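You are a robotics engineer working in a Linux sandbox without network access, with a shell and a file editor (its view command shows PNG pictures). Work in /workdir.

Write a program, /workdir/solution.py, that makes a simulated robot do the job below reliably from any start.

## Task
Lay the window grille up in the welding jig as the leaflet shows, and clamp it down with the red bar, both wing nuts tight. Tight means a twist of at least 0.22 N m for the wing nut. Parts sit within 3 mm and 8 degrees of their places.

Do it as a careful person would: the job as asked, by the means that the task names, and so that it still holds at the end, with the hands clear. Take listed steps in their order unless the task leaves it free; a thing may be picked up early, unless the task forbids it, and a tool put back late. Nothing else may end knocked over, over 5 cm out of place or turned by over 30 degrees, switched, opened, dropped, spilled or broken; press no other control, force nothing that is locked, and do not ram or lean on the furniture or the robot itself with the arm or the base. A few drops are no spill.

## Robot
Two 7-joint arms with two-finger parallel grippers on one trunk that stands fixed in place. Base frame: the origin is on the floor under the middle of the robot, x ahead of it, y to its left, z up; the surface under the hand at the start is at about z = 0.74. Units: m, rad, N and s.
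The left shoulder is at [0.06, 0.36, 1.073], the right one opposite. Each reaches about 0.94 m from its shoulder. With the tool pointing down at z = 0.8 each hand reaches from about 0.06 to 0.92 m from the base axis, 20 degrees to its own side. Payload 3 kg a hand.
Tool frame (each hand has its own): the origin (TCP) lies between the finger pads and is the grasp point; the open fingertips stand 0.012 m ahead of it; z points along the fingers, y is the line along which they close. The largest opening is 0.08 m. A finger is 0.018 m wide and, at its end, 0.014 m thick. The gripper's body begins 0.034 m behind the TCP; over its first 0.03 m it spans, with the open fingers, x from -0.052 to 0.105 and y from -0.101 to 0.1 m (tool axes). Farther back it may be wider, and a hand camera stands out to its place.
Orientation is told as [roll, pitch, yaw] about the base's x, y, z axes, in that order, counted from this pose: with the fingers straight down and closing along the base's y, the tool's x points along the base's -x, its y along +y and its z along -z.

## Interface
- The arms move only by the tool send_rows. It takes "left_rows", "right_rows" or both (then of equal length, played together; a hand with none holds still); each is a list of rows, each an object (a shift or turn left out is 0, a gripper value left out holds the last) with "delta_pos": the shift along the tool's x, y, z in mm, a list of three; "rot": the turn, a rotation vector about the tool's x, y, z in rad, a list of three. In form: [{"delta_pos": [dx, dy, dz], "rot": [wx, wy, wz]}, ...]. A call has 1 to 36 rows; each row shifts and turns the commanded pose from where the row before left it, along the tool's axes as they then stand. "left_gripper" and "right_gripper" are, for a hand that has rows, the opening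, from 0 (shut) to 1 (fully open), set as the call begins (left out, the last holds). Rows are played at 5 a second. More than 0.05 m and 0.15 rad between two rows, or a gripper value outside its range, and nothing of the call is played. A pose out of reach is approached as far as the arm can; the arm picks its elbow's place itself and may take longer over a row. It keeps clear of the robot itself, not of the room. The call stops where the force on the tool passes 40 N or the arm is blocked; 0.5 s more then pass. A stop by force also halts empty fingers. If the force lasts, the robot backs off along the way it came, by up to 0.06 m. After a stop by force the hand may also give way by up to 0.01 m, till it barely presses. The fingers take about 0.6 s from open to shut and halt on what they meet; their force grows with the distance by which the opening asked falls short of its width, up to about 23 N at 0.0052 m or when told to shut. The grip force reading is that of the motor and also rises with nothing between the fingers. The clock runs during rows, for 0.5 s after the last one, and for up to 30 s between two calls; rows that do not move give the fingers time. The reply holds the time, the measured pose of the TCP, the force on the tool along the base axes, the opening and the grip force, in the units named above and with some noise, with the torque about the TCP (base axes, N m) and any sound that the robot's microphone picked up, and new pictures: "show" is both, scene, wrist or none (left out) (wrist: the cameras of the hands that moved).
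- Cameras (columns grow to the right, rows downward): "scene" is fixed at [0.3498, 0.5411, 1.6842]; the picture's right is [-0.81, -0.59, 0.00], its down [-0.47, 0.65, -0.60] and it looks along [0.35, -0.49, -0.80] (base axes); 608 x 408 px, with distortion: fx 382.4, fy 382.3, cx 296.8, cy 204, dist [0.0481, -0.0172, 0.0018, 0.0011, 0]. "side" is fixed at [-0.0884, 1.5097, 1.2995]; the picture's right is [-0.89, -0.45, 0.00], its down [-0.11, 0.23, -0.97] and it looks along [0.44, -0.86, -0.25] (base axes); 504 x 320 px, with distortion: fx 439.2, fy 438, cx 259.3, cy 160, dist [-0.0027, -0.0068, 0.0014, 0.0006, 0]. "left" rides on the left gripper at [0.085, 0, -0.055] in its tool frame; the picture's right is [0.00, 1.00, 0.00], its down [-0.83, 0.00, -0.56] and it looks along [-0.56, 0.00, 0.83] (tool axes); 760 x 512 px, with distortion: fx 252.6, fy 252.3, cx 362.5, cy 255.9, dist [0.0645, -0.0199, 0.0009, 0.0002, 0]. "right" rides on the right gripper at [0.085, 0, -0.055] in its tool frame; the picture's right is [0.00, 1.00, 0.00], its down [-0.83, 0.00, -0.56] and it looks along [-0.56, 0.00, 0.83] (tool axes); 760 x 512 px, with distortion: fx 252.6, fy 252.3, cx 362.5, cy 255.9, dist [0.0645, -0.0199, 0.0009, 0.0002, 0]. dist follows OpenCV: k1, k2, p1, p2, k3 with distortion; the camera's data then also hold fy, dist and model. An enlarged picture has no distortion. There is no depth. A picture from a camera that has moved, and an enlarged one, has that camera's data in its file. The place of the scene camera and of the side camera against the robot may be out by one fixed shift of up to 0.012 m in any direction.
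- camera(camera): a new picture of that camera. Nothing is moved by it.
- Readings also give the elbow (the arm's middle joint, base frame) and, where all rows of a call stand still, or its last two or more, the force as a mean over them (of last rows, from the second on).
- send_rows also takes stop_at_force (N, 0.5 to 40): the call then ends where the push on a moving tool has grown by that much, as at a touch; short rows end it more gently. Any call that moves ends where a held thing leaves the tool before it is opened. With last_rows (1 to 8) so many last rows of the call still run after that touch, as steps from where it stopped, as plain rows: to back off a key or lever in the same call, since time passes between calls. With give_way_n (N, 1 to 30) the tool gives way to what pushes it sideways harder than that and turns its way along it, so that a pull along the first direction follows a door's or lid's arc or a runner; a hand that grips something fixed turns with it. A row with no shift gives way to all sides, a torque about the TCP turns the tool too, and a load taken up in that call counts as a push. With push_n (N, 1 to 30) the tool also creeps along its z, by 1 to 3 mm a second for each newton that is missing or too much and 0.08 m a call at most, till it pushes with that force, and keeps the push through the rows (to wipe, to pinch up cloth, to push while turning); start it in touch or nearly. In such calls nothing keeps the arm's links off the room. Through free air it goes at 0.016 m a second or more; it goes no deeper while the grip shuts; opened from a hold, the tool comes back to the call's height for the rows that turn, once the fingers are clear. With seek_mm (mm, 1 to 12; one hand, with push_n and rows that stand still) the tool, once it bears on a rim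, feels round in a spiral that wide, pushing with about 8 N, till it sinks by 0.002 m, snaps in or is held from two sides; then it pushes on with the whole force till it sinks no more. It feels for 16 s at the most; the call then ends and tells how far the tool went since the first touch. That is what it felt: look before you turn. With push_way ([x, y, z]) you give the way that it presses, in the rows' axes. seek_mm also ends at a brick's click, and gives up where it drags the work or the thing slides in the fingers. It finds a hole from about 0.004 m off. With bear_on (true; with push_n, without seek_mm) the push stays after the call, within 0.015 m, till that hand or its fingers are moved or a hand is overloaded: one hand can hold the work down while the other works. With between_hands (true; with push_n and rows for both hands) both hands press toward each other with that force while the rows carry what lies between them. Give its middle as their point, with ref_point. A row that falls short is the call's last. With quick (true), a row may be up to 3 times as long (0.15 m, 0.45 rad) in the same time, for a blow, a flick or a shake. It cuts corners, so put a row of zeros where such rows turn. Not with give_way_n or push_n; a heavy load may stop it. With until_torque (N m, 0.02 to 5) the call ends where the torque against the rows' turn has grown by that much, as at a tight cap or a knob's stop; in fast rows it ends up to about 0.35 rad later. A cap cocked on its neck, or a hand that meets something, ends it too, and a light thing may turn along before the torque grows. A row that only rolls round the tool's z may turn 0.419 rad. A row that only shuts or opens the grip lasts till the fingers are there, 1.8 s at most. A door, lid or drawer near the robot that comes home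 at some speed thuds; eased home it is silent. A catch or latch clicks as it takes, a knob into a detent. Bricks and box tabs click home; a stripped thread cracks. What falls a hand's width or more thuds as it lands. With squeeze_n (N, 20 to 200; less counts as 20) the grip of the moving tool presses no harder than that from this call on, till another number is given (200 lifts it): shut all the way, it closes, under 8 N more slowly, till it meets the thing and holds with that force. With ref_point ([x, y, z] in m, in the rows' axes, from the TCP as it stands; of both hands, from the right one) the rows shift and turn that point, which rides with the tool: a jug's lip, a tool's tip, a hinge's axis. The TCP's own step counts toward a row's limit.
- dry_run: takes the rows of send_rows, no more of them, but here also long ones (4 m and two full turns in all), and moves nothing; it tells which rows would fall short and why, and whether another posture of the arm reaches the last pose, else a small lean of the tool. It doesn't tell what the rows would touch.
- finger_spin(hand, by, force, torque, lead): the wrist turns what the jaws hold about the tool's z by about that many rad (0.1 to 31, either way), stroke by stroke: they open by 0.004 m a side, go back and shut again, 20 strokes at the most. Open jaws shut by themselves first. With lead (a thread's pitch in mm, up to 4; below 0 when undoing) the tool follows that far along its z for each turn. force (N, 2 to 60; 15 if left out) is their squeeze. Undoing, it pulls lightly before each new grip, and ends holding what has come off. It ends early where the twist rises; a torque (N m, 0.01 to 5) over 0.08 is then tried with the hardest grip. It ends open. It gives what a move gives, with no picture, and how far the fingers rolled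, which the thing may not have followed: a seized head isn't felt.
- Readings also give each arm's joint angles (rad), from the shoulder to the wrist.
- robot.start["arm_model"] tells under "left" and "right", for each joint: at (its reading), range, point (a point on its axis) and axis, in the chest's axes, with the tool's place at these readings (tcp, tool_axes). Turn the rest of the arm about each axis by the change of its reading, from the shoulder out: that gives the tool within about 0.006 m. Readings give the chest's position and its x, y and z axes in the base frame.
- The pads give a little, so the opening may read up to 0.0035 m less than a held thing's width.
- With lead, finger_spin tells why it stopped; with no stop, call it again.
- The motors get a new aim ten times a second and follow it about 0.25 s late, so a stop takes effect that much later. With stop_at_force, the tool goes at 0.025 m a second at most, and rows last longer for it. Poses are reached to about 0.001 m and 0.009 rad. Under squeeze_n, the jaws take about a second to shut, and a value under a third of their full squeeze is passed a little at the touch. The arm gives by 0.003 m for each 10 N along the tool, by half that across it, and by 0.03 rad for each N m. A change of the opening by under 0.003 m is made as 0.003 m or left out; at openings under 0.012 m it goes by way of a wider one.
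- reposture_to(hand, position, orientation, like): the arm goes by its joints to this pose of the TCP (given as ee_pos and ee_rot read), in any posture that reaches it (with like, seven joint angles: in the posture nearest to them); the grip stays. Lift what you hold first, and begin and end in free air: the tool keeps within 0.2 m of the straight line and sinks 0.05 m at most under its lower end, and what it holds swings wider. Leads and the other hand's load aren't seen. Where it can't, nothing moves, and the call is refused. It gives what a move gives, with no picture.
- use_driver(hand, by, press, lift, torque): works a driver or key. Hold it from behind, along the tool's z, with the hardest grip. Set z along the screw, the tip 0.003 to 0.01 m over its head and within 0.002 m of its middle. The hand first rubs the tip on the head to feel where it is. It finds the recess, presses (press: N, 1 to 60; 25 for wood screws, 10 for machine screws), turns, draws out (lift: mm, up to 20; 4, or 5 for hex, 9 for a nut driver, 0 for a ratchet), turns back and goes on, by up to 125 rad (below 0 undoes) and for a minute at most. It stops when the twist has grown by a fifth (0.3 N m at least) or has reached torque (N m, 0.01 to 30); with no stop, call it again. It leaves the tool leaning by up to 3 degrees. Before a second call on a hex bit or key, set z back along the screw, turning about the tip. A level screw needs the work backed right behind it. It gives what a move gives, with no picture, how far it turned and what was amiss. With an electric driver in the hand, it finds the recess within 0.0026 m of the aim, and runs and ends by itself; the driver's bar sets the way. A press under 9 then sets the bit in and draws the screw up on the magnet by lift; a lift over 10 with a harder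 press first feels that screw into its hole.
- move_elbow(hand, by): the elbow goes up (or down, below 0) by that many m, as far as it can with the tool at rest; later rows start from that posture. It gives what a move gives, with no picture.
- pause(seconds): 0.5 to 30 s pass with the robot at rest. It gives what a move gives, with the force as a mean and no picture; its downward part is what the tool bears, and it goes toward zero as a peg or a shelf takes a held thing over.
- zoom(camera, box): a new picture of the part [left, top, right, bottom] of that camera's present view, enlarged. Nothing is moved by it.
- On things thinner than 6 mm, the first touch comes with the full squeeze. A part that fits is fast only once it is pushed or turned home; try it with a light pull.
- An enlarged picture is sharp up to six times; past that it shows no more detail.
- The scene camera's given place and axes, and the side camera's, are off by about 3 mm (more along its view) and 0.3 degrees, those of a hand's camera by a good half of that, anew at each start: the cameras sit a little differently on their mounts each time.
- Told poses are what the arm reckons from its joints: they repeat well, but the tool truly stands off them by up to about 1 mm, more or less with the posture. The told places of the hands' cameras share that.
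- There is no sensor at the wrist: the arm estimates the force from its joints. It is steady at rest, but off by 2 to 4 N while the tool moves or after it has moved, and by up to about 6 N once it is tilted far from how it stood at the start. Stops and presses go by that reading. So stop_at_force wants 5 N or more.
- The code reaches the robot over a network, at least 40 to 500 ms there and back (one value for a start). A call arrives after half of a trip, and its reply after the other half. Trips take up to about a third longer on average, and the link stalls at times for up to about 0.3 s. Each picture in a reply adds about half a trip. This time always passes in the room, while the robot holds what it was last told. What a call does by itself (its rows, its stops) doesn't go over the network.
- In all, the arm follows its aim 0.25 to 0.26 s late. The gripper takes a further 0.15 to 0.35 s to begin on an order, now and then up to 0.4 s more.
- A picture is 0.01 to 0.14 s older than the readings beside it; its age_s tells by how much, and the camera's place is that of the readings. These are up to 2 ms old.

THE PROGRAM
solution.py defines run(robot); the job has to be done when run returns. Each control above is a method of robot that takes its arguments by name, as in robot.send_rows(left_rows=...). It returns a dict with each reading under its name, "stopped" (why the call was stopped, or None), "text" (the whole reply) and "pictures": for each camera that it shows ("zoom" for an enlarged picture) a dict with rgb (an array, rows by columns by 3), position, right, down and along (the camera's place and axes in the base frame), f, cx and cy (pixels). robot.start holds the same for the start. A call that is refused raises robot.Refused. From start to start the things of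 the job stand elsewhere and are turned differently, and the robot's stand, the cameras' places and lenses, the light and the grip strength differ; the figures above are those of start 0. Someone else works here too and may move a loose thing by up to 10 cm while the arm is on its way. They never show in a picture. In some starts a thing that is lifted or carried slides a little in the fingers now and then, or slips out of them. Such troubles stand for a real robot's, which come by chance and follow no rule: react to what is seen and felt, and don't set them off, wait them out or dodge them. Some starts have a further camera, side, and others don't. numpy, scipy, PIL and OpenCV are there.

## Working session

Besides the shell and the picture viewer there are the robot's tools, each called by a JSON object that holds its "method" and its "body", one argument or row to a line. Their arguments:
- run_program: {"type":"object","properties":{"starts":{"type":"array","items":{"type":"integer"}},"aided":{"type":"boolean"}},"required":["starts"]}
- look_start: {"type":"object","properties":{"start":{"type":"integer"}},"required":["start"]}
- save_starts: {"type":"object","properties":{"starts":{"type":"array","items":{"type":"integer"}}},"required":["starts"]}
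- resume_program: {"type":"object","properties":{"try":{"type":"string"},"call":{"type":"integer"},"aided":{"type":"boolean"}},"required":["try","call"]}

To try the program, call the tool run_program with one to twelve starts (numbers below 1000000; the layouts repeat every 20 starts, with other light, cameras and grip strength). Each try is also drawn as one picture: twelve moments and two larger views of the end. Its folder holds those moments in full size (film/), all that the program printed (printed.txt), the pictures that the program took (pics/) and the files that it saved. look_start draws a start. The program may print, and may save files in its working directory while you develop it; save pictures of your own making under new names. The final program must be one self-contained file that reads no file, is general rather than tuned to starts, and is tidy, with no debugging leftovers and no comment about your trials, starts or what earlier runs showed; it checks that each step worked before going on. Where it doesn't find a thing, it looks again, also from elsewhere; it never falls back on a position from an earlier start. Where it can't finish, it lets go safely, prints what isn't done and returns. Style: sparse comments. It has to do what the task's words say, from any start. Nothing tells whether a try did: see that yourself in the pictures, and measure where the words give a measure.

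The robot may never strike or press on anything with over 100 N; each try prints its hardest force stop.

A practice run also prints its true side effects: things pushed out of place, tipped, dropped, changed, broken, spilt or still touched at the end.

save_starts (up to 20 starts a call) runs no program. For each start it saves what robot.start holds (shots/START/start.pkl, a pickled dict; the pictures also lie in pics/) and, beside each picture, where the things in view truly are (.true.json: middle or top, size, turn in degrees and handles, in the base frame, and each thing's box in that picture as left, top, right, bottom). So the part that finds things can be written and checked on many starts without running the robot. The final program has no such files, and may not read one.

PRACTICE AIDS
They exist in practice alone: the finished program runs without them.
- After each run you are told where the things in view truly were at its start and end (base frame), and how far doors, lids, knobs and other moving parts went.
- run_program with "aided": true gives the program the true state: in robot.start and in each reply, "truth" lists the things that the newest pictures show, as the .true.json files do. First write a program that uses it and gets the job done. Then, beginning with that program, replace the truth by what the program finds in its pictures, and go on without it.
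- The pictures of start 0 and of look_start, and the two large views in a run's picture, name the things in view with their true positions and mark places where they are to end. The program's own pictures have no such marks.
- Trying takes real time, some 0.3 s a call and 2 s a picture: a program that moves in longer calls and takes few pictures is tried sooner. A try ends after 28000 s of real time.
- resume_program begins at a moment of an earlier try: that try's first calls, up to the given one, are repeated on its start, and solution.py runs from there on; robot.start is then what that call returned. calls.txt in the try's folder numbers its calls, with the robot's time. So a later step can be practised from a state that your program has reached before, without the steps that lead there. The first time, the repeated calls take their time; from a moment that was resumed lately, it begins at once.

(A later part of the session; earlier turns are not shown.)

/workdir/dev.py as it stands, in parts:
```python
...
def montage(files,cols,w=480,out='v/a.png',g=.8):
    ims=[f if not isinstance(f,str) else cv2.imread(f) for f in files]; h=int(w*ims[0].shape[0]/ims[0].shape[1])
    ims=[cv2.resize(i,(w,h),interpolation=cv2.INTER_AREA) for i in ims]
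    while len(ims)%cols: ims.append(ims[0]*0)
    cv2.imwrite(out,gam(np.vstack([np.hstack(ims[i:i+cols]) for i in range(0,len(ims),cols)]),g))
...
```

{"method": "run_program", "body": {
  "starts": [166,169,163,170,176]
}}

```text
start 166: the program ran to its end; ended at 1935 s after 625 calls; force stops 1, the hardest at 40 N; side effects: none; picture: runs/046_start166/film.png
truly, at the start (base frame, m): long rail middle [0.775, 0.351, 0.756], turned -90.0 degrees; long rail middle [0.775, 0.387, 0.756], turned -90.0 degrees; plain bar middle [0.775, 0.279, 0.756], turned -90.0 degrees; plain bar middle [0.775, 0.315, 0.756], turned -90.0 degrees; twisted bar middle [0.775, 0.207, 0.756], turned -90.0 degrees; twisted bar middle [0.775, 0.243, 0.756], turned -90.0 degrees; iron scroll middle [0.873, -0.185, 0.756], turned -90.0 degrees; iron scroll middle [0.901, -0.273, 0.756], turned 66.0 degrees; iron scroll middle [0.87, -0.415, 0.754], turned 174.0 degrees; iron scroll middle [0.744, -0.182, 0.756], turned 180.0 degrees; iron ring middle [0.773, -0.271, 0.756], turned -90.0 degrees; iron ring middle [0.74, -0.415, 0.753], turned 167.0 degrees; brass diamond middle [0.547, -0.401, 0.746], turned 30.0 degrees; brass spear tip middle [0.479, -0.284, 0.746], turned -57.0 degrees; brass spear tip middle [0.603, -0.261, 0.751], turned -8.0 degrees; clamp bar middle [0.775, 0.427, 0.754], turned -90.0 degrees
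truly, at the end (base frame, m): long rail middle [0.848, 0.025, 0.762], turned -180.0 degrees; long rail middle [0.667, 0.025, 0.762], turned -180.0 degrees; plain bar middle [0.757, 0.129, 0.762], turned 90.0 degrees; plain bar middle [0.758, -0.079, 0.762], turned -90.0 degrees; twisted bar middle [0.758, -0.01, 0.762], turned -90.0 degrees; twisted bar middle [0.758, 0.06, 0.762], turned -90.0 degrees; iron scroll middle [0.716, -0.044, 0.762], turned 90.0 degrees; iron scroll middle [0.8, 0.094, 0.762], turned -90.0 degrees; iron scroll middle [0.715, 0.094, 0.762], turned -90.0 degrees; iron scroll middle [0.801, -0.044, 0.762], turned 90.0 degrees; iron ring middle [0.814, 0.025, 0.762], turned -126.0 degrees; iron ring middle [0.701, 0.024, 0.762], turned 73.0 degrees; brass diamond middle [0.757, 0.025, 0.762], turned 0.0 degrees; brass spear tip middle [0.875, -0.009, 0.762], turned -90.0 degrees; brass spear tip middle [0.874, 0.06, 0.762], turned -89.0 degrees; clamp bar middle [0.758, 0.025, 0.772], turned -180.0 degrees
the long rail needs another grip; trying again
the plain bar is not where it was; trying again
the spear tip slipped out of the fingers; trying again
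the spear tip does not lie in the fingers as it should; trying again
the spear tip does not lie in the fingers as it should; trying again
the spear tip does not lie in the fingers as it should; trying again
the spear tip slipped out of the fingers; trying again
the wing nut slipped out of the fingers; trying again
the wing nut is not where it was; trying again
the wing nut is not where it was; trying again
the wing nut needs another grip; trying again
the right wing nut holds 0.76 N m
the left wing nut holds 0.88 N m
The grille is laid up and clamped, and both wing nuts are tight.

start 169: the program ran to its end; ended at 1627 s after 557 calls; force stops 0; side effects: none; picture: runs/046_start169/film.png
truly, at the start (base frame, m): long rail middle [0.746, 0.294, 0.756], turned 95.0 degrees; long rail middle [0.775, 0.337, 0.756], turned -90.0 degrees; plain bar middle [0.775, 0.229, 0.756], turned -90.0 degrees; plain bar middle [0.8, 0.419, 0.746], turned -90.0 degrees; twisted bar middle [0.775, 0.157, 0.756], turned -90.0 degrees; twisted bar middle [0.775, 0.193, 0.756], turned -90.0 degrees; iron scroll middle [0.873, -0.235, 0.756], turned -90.0 degrees; iron scroll middle [0.912, -0.342, 0.756], turned 128.0 degrees; iron scroll middle [0.907, -0.462, 0.754], turned 4.0 degrees; iron scroll middle [0.759, -0.235, 0.756], turned -90.0 degrees; iron ring middle [0.773, -0.321, 0.756], turned -90.0 degrees; iron ring middle [0.806, -0.444, 0.756], turned 15.0 degrees; brass diamond middle [0.551, -0.151, 0.746], turned -112.0 degrees; brass spear tip middle [0.606, -0.376, 0.751], turned -16.0 degrees; brass spear tip middle [0.569, -0.238, 0.746], turned 114.0 degrees; clamp bar middle [0.775, 0.377, 0.754], turned -90.0 degrees
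truly, at the end (base frame, m): long rail middle [0.666, -0.024, 0.762], turned 0.0 degrees; long rail middle [0.847, -0.024, 0.762], turned 180.0 degrees; plain bar middle [0.757, -0.129, 0.762], turned 90.0 degrees; plain bar middle [0.756, 0.079, 0.762], turned -90.0 degrees; twisted bar middle [0.757, -0.06, 0.762], turned 90.0 degrees; twisted bar middle [0.757, 0.01, 0.762], turned -90.0 degrees; iron scroll middle [0.714, -0.094, 0.762], turned 90.0 degrees; iron scroll middle [0.714, 0.045, 0.762], turned -90.0 degrees; iron scroll middle [0.799, 0.044, 0.762], turned -90.0 degrees; iron scroll middle [0.799, -0.094, 0.762], turned 89.0 degrees; iron ring middle [0.7, -0.026, 0.762], turned -122.0 degrees; iron ring middle [0.813, -0.025, 0.762], turned -15.0 degrees; brass diamond middle [0.757, -0.025, 0.762], turned -89.0 degrees; brass spear tip middle [0.874, 0.01, 0.762], turned -90.0 degrees; brass spear tip middle [0.874, -0.059, 0.762], turned -89.0 degrees; clamp bar middle [0.756, -0.024, 0.772], turned 0.0 degrees
the spear tip needs another grip; trying again
the spear tip does not sit in its place; trying again
the clamp bar is not where it was; trying again
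the right wing nut holds 0.62 N m
the left wing nut holds 0.74 N m
The grille is laid up and clamped, and both wing nuts are tight.

start 163: the program ran to its end; ended at 1328 s after 474 calls; force stops 0; side effects: none; picture: runs/046_start163/film.png
truly, at the start (base frame, m): long rail middle [0.725, 0.301, 0.756], turned -90.0 degrees; long rail middle [0.725, 0.337, 0.756], turned -90.0 degrees; plain bar middle [0.725, 0.229, 0.756], turned -90.0 degrees; plain bar middle [0.81, 0.264, 0.756], turned 89.0 degrees; twisted bar middle [0.76, 0.159, 0.756], turned -96.0 degrees; twisted bar middle [0.725, 0.193, 0.756], turned -90.0 degrees; iron scroll middle [0.823, -0.235, 0.756], turned -90.0 degrees; iron scroll middle [0.823, -0.321, 0.756], turned -90.0 degrees; iron scroll middle [0.894, -0.399, 0.754], turned 79.0 degrees; iron scroll middle [0.709, -0.235, 0.756], turned -90.0 degrees; iron ring middle [0.73, -0.353, 0.756], turned -54.0 degrees; iron ring middle [0.705, -0.467, 0.753], turned 37.0 degrees; brass diamond middle [0.555, -0.154, 0.753], turned -83.0 degrees; brass spear tip middle [0.554, -0.443, 0.752], turned -56.0 degrees; brass spear tip middle [0.656, -0.368, 0.756], turned 161.0 degrees; clamp bar middle [0.725, 0.377, 0.754], turned -90.0 degrees
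truly, at the end (base frame, m): long rail middle [0.616, -0.025, 0.762], turned -180.0 degrees; long rail middle [0.797, -0.025, 0.762], turned -180.0 degrees; plain bar middle [0.706, 0.078, 0.762], turned -90.0 degrees; plain bar middle [0.707, -0.128, 0.762], turned 90.0 degrees; twisted bar middle [0.707, -0.06, 0.762], turned -90.0 degrees; twisted bar middle [0.707, 0.01, 0.762], turned -90.0 degrees; iron scroll middle [0.748, 0.044, 0.762], turned -90.0 degrees; iron scroll middle [0.749, -0.094, 0.762], turned 90.0 degrees; iron scroll middle [0.665, 0.044, 0.762], turned -90.0 degrees; iron scroll middle [0.665, -0.094, 0.762], turned 90.0 degrees; iron ring middle [0.763, -0.025, 0.762], turned -104.0 degrees; iron ring middle [0.65, -0.024, 0.762], turned -55.0 degrees; brass diamond middle [0.706, -0.024, 0.762], turned 0.0 degrees; brass spear tip middle [0.824, 0.01, 0.762], turned -90.0 degrees; brass spear tip middle [0.824, -0.059, 0.762], turned -90.0 degrees; clamp bar middle [0.707, -0.025, 0.772], turned -180.0 degrees
the twisted bar needs another grip; trying again
the scroll slipped out of the fingers; trying again
the ring slipped out of the fingers; trying again
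the right wing nut holds 0.66 N m
the left wing nut holds 0.97 N m
The grille is laid up and clamped, and both wing nuts are tight.

start 170: the program ran to its end; ended at 1205 s after 433 calls; force stops 0; side effects: none; picture: runs/046_start170/film.png
truly, at the start (base frame, m): long rail middle [0.675, 0.351, 0.756], turned -90.0 degrees; long rail middle [0.675, 0.387, 0.756], turned -90.0 degrees; plain bar middle [0.675, 0.279, 0.756], turned -90.0 degrees; plain bar middle [0.675, 0.315, 0.756], turned -90.0 degrees; twisted bar middle [0.675, 0.207, 0.756], turned -90.0 degrees; twisted bar middle [0.675, 0.243, 0.756], turned -90.0 degrees; iron scroll middle [0.773, -0.185, 0.756], turned -90.0 degrees; iron scroll middle [0.773, -0.271, 0.756], turned -90.0 degrees; iron scroll middle [0.821, -0.409, 0.755], turned -28.0 degrees; iron scroll middle [0.659, -0.185, 0.756], turned -90.0 degrees; iron ring middle [0.673, -0.271, 0.756], turned -90.0 degrees; iron ring middle [0.674, -0.394, 0.756], turned 163.0 degrees; brass diamond middle [0.42, -0.195, 0.746], turned 39.0 degrees; brass spear tip middle [0.601, -0.274, 0.756], turned 108.0 degrees; brass spear tip middle [0.391, -0.31, 0.746], turned 156.0 degrees; clamp bar middle [0.675, 0.427, 0.754], turned -90.0 degrees
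truly, at the end (base frame, m): long rail middle [0.747, 0.025, 0.762], turned -180.0 degrees; long rail middle [0.566, 0.025, 0.762], turned -180.0 degrees; plain bar middle [0.656, -0.079, 0.762], turned -90.0 degrees; plain bar middle [0.656, 0.128, 0.762], turned -90.0 degrees; twisted bar middle [0.657, -0.01, 0.762], turned -90.0 degrees; twisted bar middle [0.657, 0.06, 0.762], turned -90.0 degrees; iron scroll middle [0.613, 0.094, 0.762], turned -90.0 degrees; iron scroll middle [0.614, -0.045, 0.762], turned 91.0 degrees; iron scroll middle [0.698, -0.045, 0.762], turned 90.0 degrees; iron scroll middle [0.699, 0.094, 0.762], turned -90.0 degrees; iron ring middle [0.6, 0.025, 0.762], turned -130.0 degrees; iron ring middle [0.713, 0.025, 0.762], turned 116.0 degrees; brass diamond middle [0.656, 0.025, 0.762], turned 0.0 degrees; brass spear tip middle [0.774, -0.01, 0.762], turned -90.0 degrees; brass spear tip middle [0.775, 0.059, 0.762], turned -90.0 degrees; clamp bar middle [0.657, 0.025, 0.772], turned -180.0 degrees
the wing nut needs another grip; trying again
the right wing nut holds 0.34 N m
the left wing nut holds 0.80 N m
The grille is laid up and clamped, and both wing nuts are tight.

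start 176: the program ran to its end; ended at 1570 s after 570 calls; force stops 0; side effects: none; picture: runs/046_start176/film.png
truly, at the start (base frame, m): long rail middle [0.775, 0.351, 0.756], turned -90.0 degrees; long rail middle [0.775, 0.387, 0.756], turned -90.0 degrees; plain bar middle [0.775, 0.279, 0.756], turned -90.0 degrees; plain bar middle [0.867, 0.313, 0.756], turned 93.0 degrees; twisted bar middle [0.775, 0.207, 0.756], turned -90.0 degrees; twisted bar middle [0.775, 0.243, 0.756], turned -90.0 degrees; iron scroll middle [0.873, -0.185, 0.756], turned -90.0 degrees; iron scroll middle [0.925, -0.271, 0.756], turned -96.0 degrees; iron scroll middle [0.895, -0.382, 0.756], turned 134.0 degrees; iron scroll middle [0.759, -0.185, 0.756], turned -90.0 degrees; iron ring middle [0.773, -0.271, 0.756], turned -90.0 degrees; iron ring middle [0.773, -0.357, 0.756], turned -90.0 degrees; brass diamond middle [0.486, -0.257, 0.746], turned -122.0 degrees; brass spear tip middle [0.692, -0.284, 0.756], turned -52.0 degrees; brass spear tip middle [0.608, -0.174, 0.752], turned -22.0 degrees; clamp bar middle [0.775, 0.427, 0.754], turned -90.0 degrees
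truly, at the end (base frame, m): long rail middle [0.666, 0.026, 0.762], turned -180.0 degrees; long rail middle [0.847, 0.025, 0.762], turned 180.0 degrees; plain bar middle [0.757, -0.079, 0.762], turned -90.0 degrees; plain bar middle [0.756, 0.129, 0.762], turned -90.0 degrees; twisted bar middle [0.757, -0.01, 0.762], turned -90.0 degrees; twisted bar middle [0.757, 0.06, 0.762], turned -90.0 degrees; iron scroll middle [0.714, -0.044, 0.762], turned 90.0 degrees; iron scroll middle [0.714, 0.094, 0.762], turned -90.0 degrees; iron scroll middle [0.8, 0.094, 0.762], turned -90.0 degrees; iron scroll middle [0.799, -0.044, 0.762], turned 90.0 degrees; iron ring middle [0.701, 0.025, 0.762], turned -129.0 degrees; iron ring middle [0.813, 0.025, 0.762], turned -126.0 degrees; brass diamond middle [0.756, 0.025, 0.762], turned 180.0 degrees; brass spear tip middle [0.874, -0.009, 0.762], turned -90.0 degrees; brass spear tip middle [0.874, 0.06, 0.762], turned -89.0 degrees; clamp bar middle [0.757, 0.025, 0.772], turned -180.0 degrees
the long rail is not where it was; trying again
the right arm was stopped on its way; trying again
the spear tip does not lie in the fingers as it should; trying again
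the spear tip does not sit in its place; trying again
the right wing nut holds 0.69 N m
the left wing nut holds 1.02 N m
The grille is laid up and clamped, and both wing nuts are tight.
```

```bash
cd /workdir; ls runs/046_start166; grep -n -i "stop" runs/046_start166/calls.txt | head -20; head -5 runs/046_start166/calls.txt; cat tq.py
```

```text
calls.txt
film
film.png
pics
printed.txt
solution.py
1 0.3 s camera
2 0.9 s camera
3 4.6 s send_rows
4 8.2 s send_rows
5 8.6 s zoom
import re,sys,numpy as np
L={int(l.split()[0]):l for l in open(f'runs/{sys.argv[1]}/full.txt')}
for ab in sys.argv[2:]:
    a,b=map(int,ab.split('-'))
    for n in range(a,b+1):
        if n not in L: continue
        l=L[n]; v=[eval(x) for x in re.findall(r'\[[^]]*\]',l)]; w=re.findall(r'\] (0\.\d+) \[',l)
        print(n,l.split()[1][:6],l.split()[2],l.split()[3],v[0],round(v[1][2]*57.3),v[2],v[3][2],*w)
    print()
```

View /workdir/runs/046_start166/film.png

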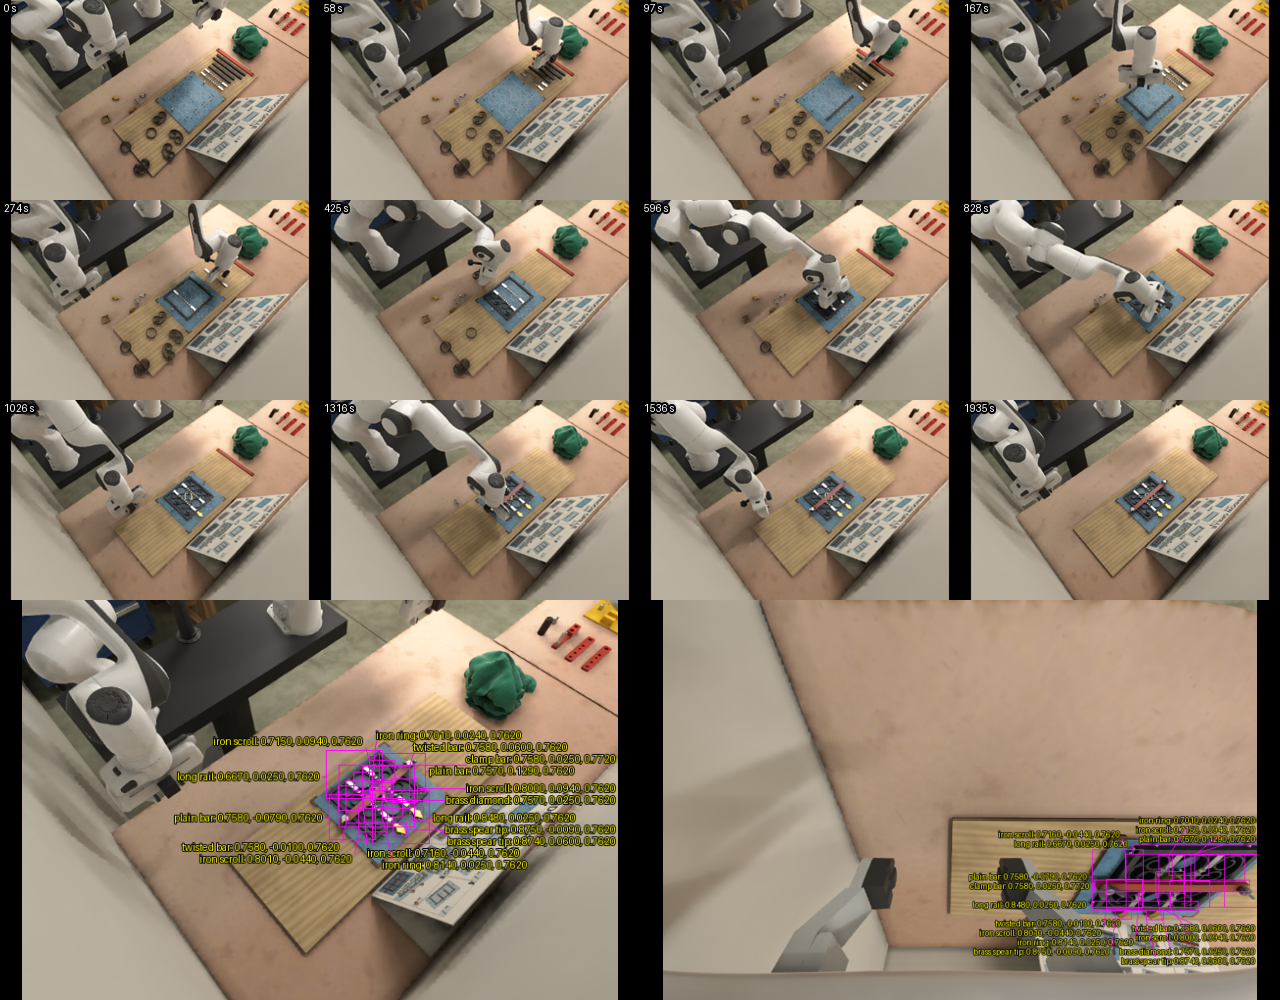

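```bash
cd /workdir && cat runs/046_start166/printed.txt; awk '{print $4}' runs/046_start166/calls.txt | sort | uniq -c; ls runs/046_start166/pics | wc -l; ls runs/046_start166/pics | tail -5; grep -n "DIAMOND\|LEAFLET" src/10_shapes.py; sed -n '/^LEAFLET/,/^$/p' src/10_shapes.py
```

```text
the long rail needs another grip; trying again
the plain bar is not where it was; trying again
the spear tip slipped out of the fingers; trying again
the spear tip does not lie in the fingers as it should; trying again
the spear tip does not lie in the fingers as it should; trying again
the spear tip does not lie in the fingers as it should; trying again
the spear tip slipped out of the fingers; trying again
the wing nut slipped out of the fingers; trying again
the wing nut is not where it was; trying again
the wing nut is not where it was; trying again
the wing nut needs another grip; trying again
the right wing nut holds 0.76 N m
the left wing nut holds 0.88 N m
The grille is laid up and clamped, and both wing nuts are tight.
      2 camera
      4 finger_spin
      2 pause
      2 reposture_to
    483 send_rows
    132 zoom
276
662_zoom.png
671_zoom.json
671_zoom.png
682_zoom.json
682_zoom.png
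256:DIAMOND = Shape('diamond', 'brass', [Prism([circle(27.6, n=4), circle(23.4, n=4)], -6, 6)], turns(4, 2), 1.5)
264:SHAPES = BARS + (SCROLL, RING, DIAMOND, SPEAR, NUT)
267:LEAFLET = [
273:    (DIAMOND, [(0, 0, 6, 0)]),
288:LEAFLET_FOOT, LEAFLET_HALF_WIDTH = 185 * MM, 212 * MM
291:LEAFLET_AREA = Prism([[(182, -16), (330, -16), (280, 250), (182, 10)]], -276, 243, pose(turn=(np.pi / 2, 0, 0)))
LEAFLET = [
    (RAIL, [(90.5, 0, 6, 90), (-90.5, 0, 6, 90)]),
    (PLAIN, [(0, -103.5, 6, 0), (0, 103.5, 6, 0)]),
    (TWISTED, [(0, -34.5, 6, 0), (0, 34.5, 6, 0)]),
    (SCROLL, [(42.2, -69, 6, 180), (-42.2, -69, 6, 180), (42.2, 69, 6, 0), (-42.2, 69, 6, 0)]),
    (RING, [(56.3, 0, 6, 0), (-56.3, 0, 6, 0)]),
    (DIAMOND, [(0, 0, 6, 0)]),
    (SPEAR, [(117, -34.5, 6, 0), (117, 34.5, 6, 0)]),
    (CLAMP, [(0, 0, 16, 90)]),
    (NUT, [(0, -STUD_SPAN, 26, 0), (0, STUD_SPAN, 26, 0)]),
]

LEAFLET_FOOT, LEAFLET_HALF_WIDTH = 185 * MM, 212 * MM
POSTS = ([Prism([circle(3, *p / MM, n=12)], 0, 8) for p in PINS]
         + [Prism([circle(4, *p / MM, n=12)], 0, STUD_HEIGHT) for p in STUDS])
LEAFLET_AREA = Prism([[(182, -16), (330, -16), (280, 250), (182, 10)]], -276, 243, pose(turn=(np.pi / 2, 0, 0)))
```

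```bash
cd /workdir && cat x_dev.py; cat mo.py; ls v | head -50
```

```text
import pickle,time,traceback
np.set_printoptions(precision=1,suppress=True,linewidth=200)
def dump(name,obj): pickle.dump(obj,open(name+'.pkl','wb'))
def pack(v): return dict(rgb=v.rgb.astype(np.uint8),position=v.eye,right=v.pose[:3,0],down=v.pose[:3,1],along=v.pose[:3,2],f=v.focal[0],cx=v.centre[0]+.5,cy=v.centre[1]+.5,hidden=v.hidden)
class Spy:
    n=0; truth=[]; elbow=0
    def __init__(s,r): s.r=r; s.start=r.start; s.Refused=r.Refused
    def __getattr__(s,k):
        def f(**a):
            Spy.n+=1; r=getattr(s.r,k)(**a)
            if r.get('truth'): Spy.truth=r['truth']
            if 'right_elbow' in r:
                Spy.elbow=min(Spy.elbow,r['right_elbow'][1]); h='left' if 'left_rows' in a or a.get('hand')=='left' else 'right'
                builtins.print(Spy.n,k,h[0],r['time'],*[r[h+x] for x in ('_ee_pos','_ee_rot','_force','_torque','_width','_joint angles','_elbow')],r.get('stopped'),r.get('fingers rolled',''),file=open('full.txt','a'))
            if r.get('stopped') or 'reach' in r['text'] or 'sound' in r['text']: print(f'    #{Spy.n} !',[l.replace('the force on the tool changed by as much as was asked','touch').split('; the comm')[0][:130] for l in r['text'].split('\n') if 'reach' in l or 'stopped' in l or 'sound' in l])
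            return r
        return f
def rel(A,B): return f'{(A[:3,3]-B[:3,3])*1e3}{turn_between(B,A)/DEG}'
def wrap(cls,name,after):
    f=getattr(cls,name)
    def g(self,*a,**k):
        r=f(self,*a,**k); t=after(self,r,*a,**k)
        if t: print(f'  #{Spy.n} {name}',t)
        return r
    setattr(cls,name,g)
def desc(p):
    if not p: return 'none'
    H=p.hold
    return f'{p.arm.name[0]} c{p.cost:.1f} at{p.part.at*1e3} t{tilt_of(p.part.pose)/DEG:.0f} g{p.grip.point[0]:.0f}/{p.grip.angle:.0f}/{p.grip.width:.0f} o{p.opening*1e3:.0f} tcp{H[2,3]*1e3:.0f} p{np.arcsin(H[2,0])/DEG:.0f} roll{tilt_of(p.goal)/DEG:.0f} sl{p.arm.slack(p.goal@H)*1e3:.0f}'
def draw(v,things,name):
    im=(255*(v.rgb[:,:,::-1]/255)**.7).astype(np.uint8).copy()
    for sh,T in things:
        for u in v.project(apply(T,sh.points[sh.seen_from(apply(inv(T),v.eye))])): cv2.circle(im,tuple(np.round(np.clip(u,-9,2000)*4).astype(int).tolist()),4,(0,0,255),-1,shift=2)
    cv2.putText(im,name,(5,22),0,.8,(0,255,255),2); cv2.imwrite(name+'.jpg',im)
def note(view,shape,guess,found): draw(view,[(shape,found)],view.file); dump(view.file,dict(pack(view),shape=shape.name,guess=guess,found=found))
_track=track; quiet=[0]
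def track(shape,poses,view,*a,**k):
    r=_track(shape,poses,view,*a,**k)
    if not quiet[0]: print(f'  #{Spy.n} track {r.score:.2f}',rel(r.pose,poses[len(poses)//2])); note(view,shape,poses[len(poses)//2],r.pose)
    return r
_again=find_again
def find_again(part,view):
    quiet[0]=1; r=_again(part,view); quiet[0]=0
    print(f'  #{Spy.n} again {r.score:.2f}',rel(r.pose,part.pose),true_of(part.shape,part.at)); note(view,part.shape,part.pose,r.pose); return r
_correct=Arm.correct
def correct(self,view,error): Spy.corr=rel(error@flat(*self.tool[:3,3]),flat(*self.tool[:3,3])); _correct(self,view,error)
Arm.correct=correct
def a_look(s,v,*a,**k): Spy.view=v; v.file=f'o{Spy.n:04d}'
wrap(Arm,'look',a_look)
def true_of(shape,at):
    c=[t for t in Spy.truth if shape.name in t['name']]
    if not c: return ''
    t=min(c,key=lambda t:norm(t['centre']-at)); return f"true {t['centre']} y{t['yaw']} t{t['tilt']}"
def a_inspect(s,r,arm,shape,place):
    p=r[0]
    draw(Spy.view,[(shape,p.pose)],f'o{Spy.n:04d}'); dump(f'o{Spy.n:04d}',dict(pack(Spy.view),shape=shape.name,guess=place,found=p.pose)); return f'{r[1]*1e3:.1f} {p.score:.2f} {rel(p.pose,place)} '+true_of(shape,p.at)
def a_observe(s,r,spot,*a):
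    draw(Spy.view,[(p.shape,p.pose) for p in s.loose],f'o{Spy.n:04d}'); dump(f'o{Spy.n:04d}',dict(pack(Spy.view),jig=s.jig,placed=[(p.shape.name,p.pose) for p in s.placed]))
    return ' '.join(f'{p.shape.name[:2]}{p.score*100:.0f}'+(f'/t{tilt_of(p.pose)/DEG:.0f}' if tilt_of(p.pose)>.02 else '') for p in s.loose)
wrap(Job,'inspect',a_inspect); wrap(Job,'observe',a_observe)
wrap(Job,'register',lambda s,r,*a: f'{r.score:.2f} n{r.count} {rel(r.pose,s.jig)}' if r.score<.7 or r.count<80 or norm(r.pose[:3,3]-s.jig[:3,3])>.0015 else '')
_pick=Job.pick
def pick(s,plan): print(f'  #{Spy.n} pick',desc(plan),'to',plan.goal[:2,3]*1e3); _pick(s,plan)
Job.pick=pick
wrap(Arm,'grip',lambda s,r,o: f'{s.width*1e3:.1f}' if o==0 else '')
wrap(Job,'lower',lambda s,r,arm,final,*a: f'{r} {rel(arm.tool,final)} F{arm.reply[arm.name+"_force"]} w{arm.width*1e3:.1f} partz {((arm.tool@arm.load.pose)[2,3]-s.jig[2,3])*1e3:.1f}')
def state(j): return dict(n=Spy.n,jig=j.jig,cloth=j.cloth,loose=[(p.shape.name,p.pose,p.score,getattr(p.view,'file',None)) for p in j.loose],placed=[(p.shape.name,p.pose,p.score) for p in j.placed],arms=[(a.mount,a.frame,a.bias) for a in j.arms])
def restore(j,f):
    d=pickle.load(open(f,'rb')); N={s.name:s for s in SHAPES}; j.jig,j.cloth=d['jig'],d['cloth']; Spy.n+=d['n']
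    def vw(o):
        import glob,os
        fs=[g for g in sorted(glob.glob('/workdir/runs/*_'+f.split('/')[-2].split('_')[1]+f'/{o}.pkl')) if os.path.dirname(g)<=os.path.dirname(f)]
        p=pickle.load(open(fs[-1],'rb')); v=View(p); v.hidden=p['hidden']; v.file=o; return v
    j.loose,j.placed=([Part(N[e[0]],e[1],e[2],vw(e[3]) if len(e)>3 and e[3] else None) for e in d[k]] for k in ('loose','placed'))
    for a,(m,f,b) in zip(j.arms,d['arms']): a.mount,a.frame,a.bias=m,f,b; a.read(a.reply); a.border=j.jig[1,3]-.2*a.side
_fill=Job.fill
def fill(s,shape,place):
    print(f'#{Spy.n} == {len(s.placed)} {shape.name} cpu{time.process_time():.0f} mem{__import__("resource").getrusage(0).ru_maxrss//1000}'); dump(f'state{Spy.n}',state(s)); _fill(s,shape,place)
Job.fill=fill
def go(j,limit,survey=False):
    count=[0]; _init=Mishap.__init__
    def init(s,what,spot=None):
        count[0]+=1
        if count[0]>limit: raise Unfinished(what)
        _init(s,what,spot)
    Mishap.__init__=init
    try:
        if survey: j.find_jig(); j.survey()
        j.assemble(); j.clear_hands(); print('DONE',Spy.n,'mishaps',count[0],f'elbow {Spy.elbow-j.jig[1,3]+.605:.3f} cpu {time.process_time():.0f}')
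    except Exception as e: dump(f'state{Spy.n}',state(j)); print('UNFINISHED',Spy.n,repr(e),'' if isinstance(e,Unfinished) else traceback.format_exc()[-600:])
_tighten=Job.tighten
def tighten(s): print(f'#{Spy.n} == tighten'); dump(f'state{Spy.n}',state(s)); _tighten(s)
wrap(Job,'turn_nut',lambda s,r,p,a:f'{a/DEG:.0f} {r}')
wrap(Job,'take_hub',lambda s,r,p,w:f'{r[0].name[0]} {w} yaw {yaw_of(r[1].pose)/DEG:.0f} roll {r[0].roll(r[0].tool)/DEG:.0f}')
Job.tighten=tighten
wrap(Arm,'reposture',lambda s,r,q:f'{s.angles}')
wrap(Job,'shove',lambda s,r,p:f'c{p.cost:.1f} above {p.from_above} {(p.end-p.start)[:3,3]*1e3} '+true_of(p.part.shape,p.end[:3,3]))
wrap(Job,'review',lambda s,r,*a:f'{len(s.placed)}')
import builtins
def print(*a):
    builtins.print(*a,file=open('log.txt','a'))
    if str(a[0]).startswith(('DONE','UNFIN')) or 'holds' in str(a[0]): builtins.print(*a)
def dropping(seed):
    rng=np.random.default_rng(seed); done=set(); _lay=Job.lay
    def lay(s,plan):
        if len(s.placed) in done: return _lay(s,plan)
        done.add(len(s.placed)); arm=plan.arm; a=arm.tool; b=plan.goal@inv(arm.load.pose); k=rng.uniform(.3,1)
        T=arm.path([b],.02,a); T=T[int(k*(len(T)-1))]; T=raised(T,s.jig[2,3]+.04-apply(T@arm.load.pose,arm.load.shape.corners)[:,2].min())
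        s.travel(arm,T); arm.grip(arm.width+.006); arm.load=None; raise Mishap('DROPPED',arm.tool[:3,3])
    Job.lay=lay
wrap(Job,'look_for',lambda s,r,shape,*a: ' '.join(f'{p.score:.2f}{p.at*1e3}t{tilt_of(p.pose)/DEG:.0f} '+true_of(shape,p.at) for p in s.loose if p.shape is shape and s.on_top(p))+(' MISSING' if s.missing(shape) else ''))
_ff=fit_fallen
def fit_fallen(shape,T,views,jig,others):
    r=_ff(shape,T,views,jig,others); v=views[1]
    if r.score>=getattr(v,'best',0): v.best=r.score; note(v,shape,T,r.pose)
    return r
# mo.py cols width run:call ...
from dev import *
import sys
fs=[]
for a in sys.argv[3:]:
    r,cs=a.split(':'); r=r.replace('s','_start'); fs+=[f'runs/{r}/o{int(c):04d}.jpg' for c in cs.split(',')]
montage(fs,int(sys.argv[1]),int(sys.argv[2]),g=1)
a.png
leaf.png
m_left0.png
m_left1.png
m_right0.png
m_right1.png
m_scene0.png
m_scene1.png
```

```bash
cd /workdir && grep -n "def montage" -A14 dev.py; ls runs/046_start166/pics | grep png | sed 's/_zoom.png//' | tr '\n' ' '; echo; awk '$4!="send_rows"{printf "%s:%s:%s ", $1,$2,substr($4,1,2)}' runs/046_start166/calls.txt
```

```text
21:def montage(files,cols,w=480,out='v/a.png',g=.8):
22-    ims=[f if not isinstance(f,str) else cv2.imread(f) for f in files]; h=int(w*ims[0].shape[0]/ims[0].shape[1])
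23-    ims=[cv2.resize(i,(w,h),interpolation=cv2.INTER_AREA) for i in ims]
24-    while len(ims)%cols: ims.append(ims[0]*0)
25-    cv2.imwrite(out,gam(np.vstack([np.hstack(ims[i:i+cols]) for i in range(0,len(ims),cols)]),g))
26-JB=[(.725,0),(.675,.1),(.725,0),(.725,0),(.675,.1),(.675,.05),(.775,.05),(.725,0),(.675,.05),(.775,0),(.675,.05),(.675,0),(.725,0),(.725,0),(.675,.1),(.725,-.05),(.775,.05),(.675,0),(.725,.05),(.725,.1)]
27-def Gof(i): return np.array([*JB[i%20],.756])+[-.0173,-.0255,0]
28-def unpack(p):
29-    from lib import View
30-    v=View(p); v.hidden=p['hidden']; return v
31-def overlay(v,parts,k=2,g=.7):
32-    from lib import apply,inv
33-    im=cv2.resize(gam(v.rgb[:,:,::-1],g),None,fx=k,fy=k,interpolation=cv2.INTER_CUBIC)
34-    for p in parts:
35-        sh,T=(p.shape,p.pose) if hasattr(p,'shape') else p
000_left.png 000_right.png 000_scene.png 000_side.png 001_left.png 002_right.png 006 007 011 012 016 020 023 027 035 038 046 049 051 060 062 070 072 080 082 091 093 096 098 106 108 116 119 126 128 136 138 145 147 156 159 166 168 177 179 186 189 197 200 212 214 223 225 232 235 247 250 256 258 265 268 274 276 286 288 295 297 306 314 316 323 325 333 335 347 352 361 364 372 379 382 389 396 399 406 410 413 421 423 425 438 441 452 454 460 463 470 472 474 480 482 491 494 500 502 511 512 520 531 533 541 543 550 552 560 562 564 570 572 574 577 580 582 585 587 600 602 608 610 618 619 627 636 643 650 662 671 682 
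1:0.3:ca 2:0.9:ca 5:8.6:zo 6:9.5:zo 9:19.1:zo 10:20.1:zo 12:25.7:zo 15:35.6:zo 17:42.2:zo 20:56.1:zo 26:70.2:zo 28:72.6:zo 34:86.4:zo 36:91.7:zo 38:94.8:zo 44:109.9:zo 46:112.5:zo 52:126.9:zo 54:131.7:zo 60:147.3:zo 62:149.8:zo 69:167.2:zo 71:173.5:zo 73:177.2:zo 75:185.9:zo 81:203.2:zo 83:205.7:zo 90:224.7:zo 92:229.7:zo 98:243.6:zo 100:246.0:zo 107:265.5:zo 109:271.4:zo 115:284.9:zo 117:287.4:zo 124:306.5:zo 127:316.5:zo 133:332.2:zo 135:334.7:zo 143:354.5:zo 145:361.5:zo 151:378.8:zo 153:381.3:zo 161:401.3:zo 163:409.4:zo 174:441.6:zo 176:447.1:zo 184:464.5:zo 186:466.9:zo 192:482.2:zo 195:493.1:zo 206:527.0:zo 208:533.1:zo 214:546.7:zo 216:549.1:zo 222:564.9:zo 225:574.2:zo 231:589.1:zo 233:591.8:zo 242:612.8:zo 244:618.4:zo 250:634.0:zo 252:636.6:zo 261:658.1:zo 268:684.2:zo 270:689.4:zo 276:705.0:zo 278:707.5:zo 286:726.5:zo 288:732.7:zo 299:765.9:zo 301:771.0:re 304:780.1:zo 312:799.9:zo 315:809.8:zo 322:830.1:zo 329:855.5:zo 332:866.2:zo 338:883.7:zo 345:909.2:zo 348:919.8:zo 354:936.9:zo 358:953.6:zo 361:963.2:zo 368:982.2:zo 370:985.1:zo 372:987.6:zo 385:1021.3:zo 387:1026.8:zo 398:1057.5:zo 400:1061.7:zo 406:1079.9:zo 408:1082.3:zo 415:1101.9:zo 417:1105.6:zo 419:1110.5:zo 425:1125.9:zo 427:1128.4:zo 435:1150.7:zo 438:1161.8:zo 444:1175.5:zo 446:1178.0:zo 449:1249.4:fi 450:1316.3:fi 453:1322.0:zo 454:1322.9:zo 462:1351.0:zo 473:1380.5:zo 475:1385.6:zo 482:1402.1:zo 484:1410.4:zo 491:1435.6:zo 493:1442.5:zo 500:1464.8:zo 502:1472.3:zo 504:1479.8:zo 510:1497.0:zo 512:1503.6:zo 514:1509.7:zo 517:1518.4:zo 520:1525.9:zo 522:1529.6:zo 524:1536.1:zo 526:1540.7:zo 536:1566.8:re 539:1578.6:zo 541:1582.9:zo 547:1597.1:zo 549:1599.6:zo 552:1670.9:fi 553:1737.2:fi 556:1742.8:zo 557:1743.7:zo 564:1767.9:zo 573:1797.5:zo 580:1818.4:zo 587:1840.9:zo 595:1859.7:pa 598:1864.8:zo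 607:1891.8:zo 615:1908.3:pa 618:1913.6:zo 
```

```bash
cd /workdir && cat > mp.py <<'E'
# mp.py RUNDIR cols width first last : montage of the program's own pictures
from dev import *
import sys,glob
fs=[f for f in sorted(glob.glob(f'runs/{sys.argv[1]}/pics/*_zoom.png')) if int(sys.argv[4])<=int(f.split('/')[-1].split('_')[0])<=int(sys.argv[5])]
ims=[]
for f in fs:
    i=cv2.imread(f); cv2.putText(i,f.split('/')[-1].split('_')[0],(5,40),0,1.5,(0,255,255),3); ims.append(i)
montage(ims,int(sys.argv[2]),int(sys.argv[3]),g=.7)
E
export OMP_NUM_THREADS=1; python mp.py 046_start166 5 320 333 475
```

```text
(no output)
```

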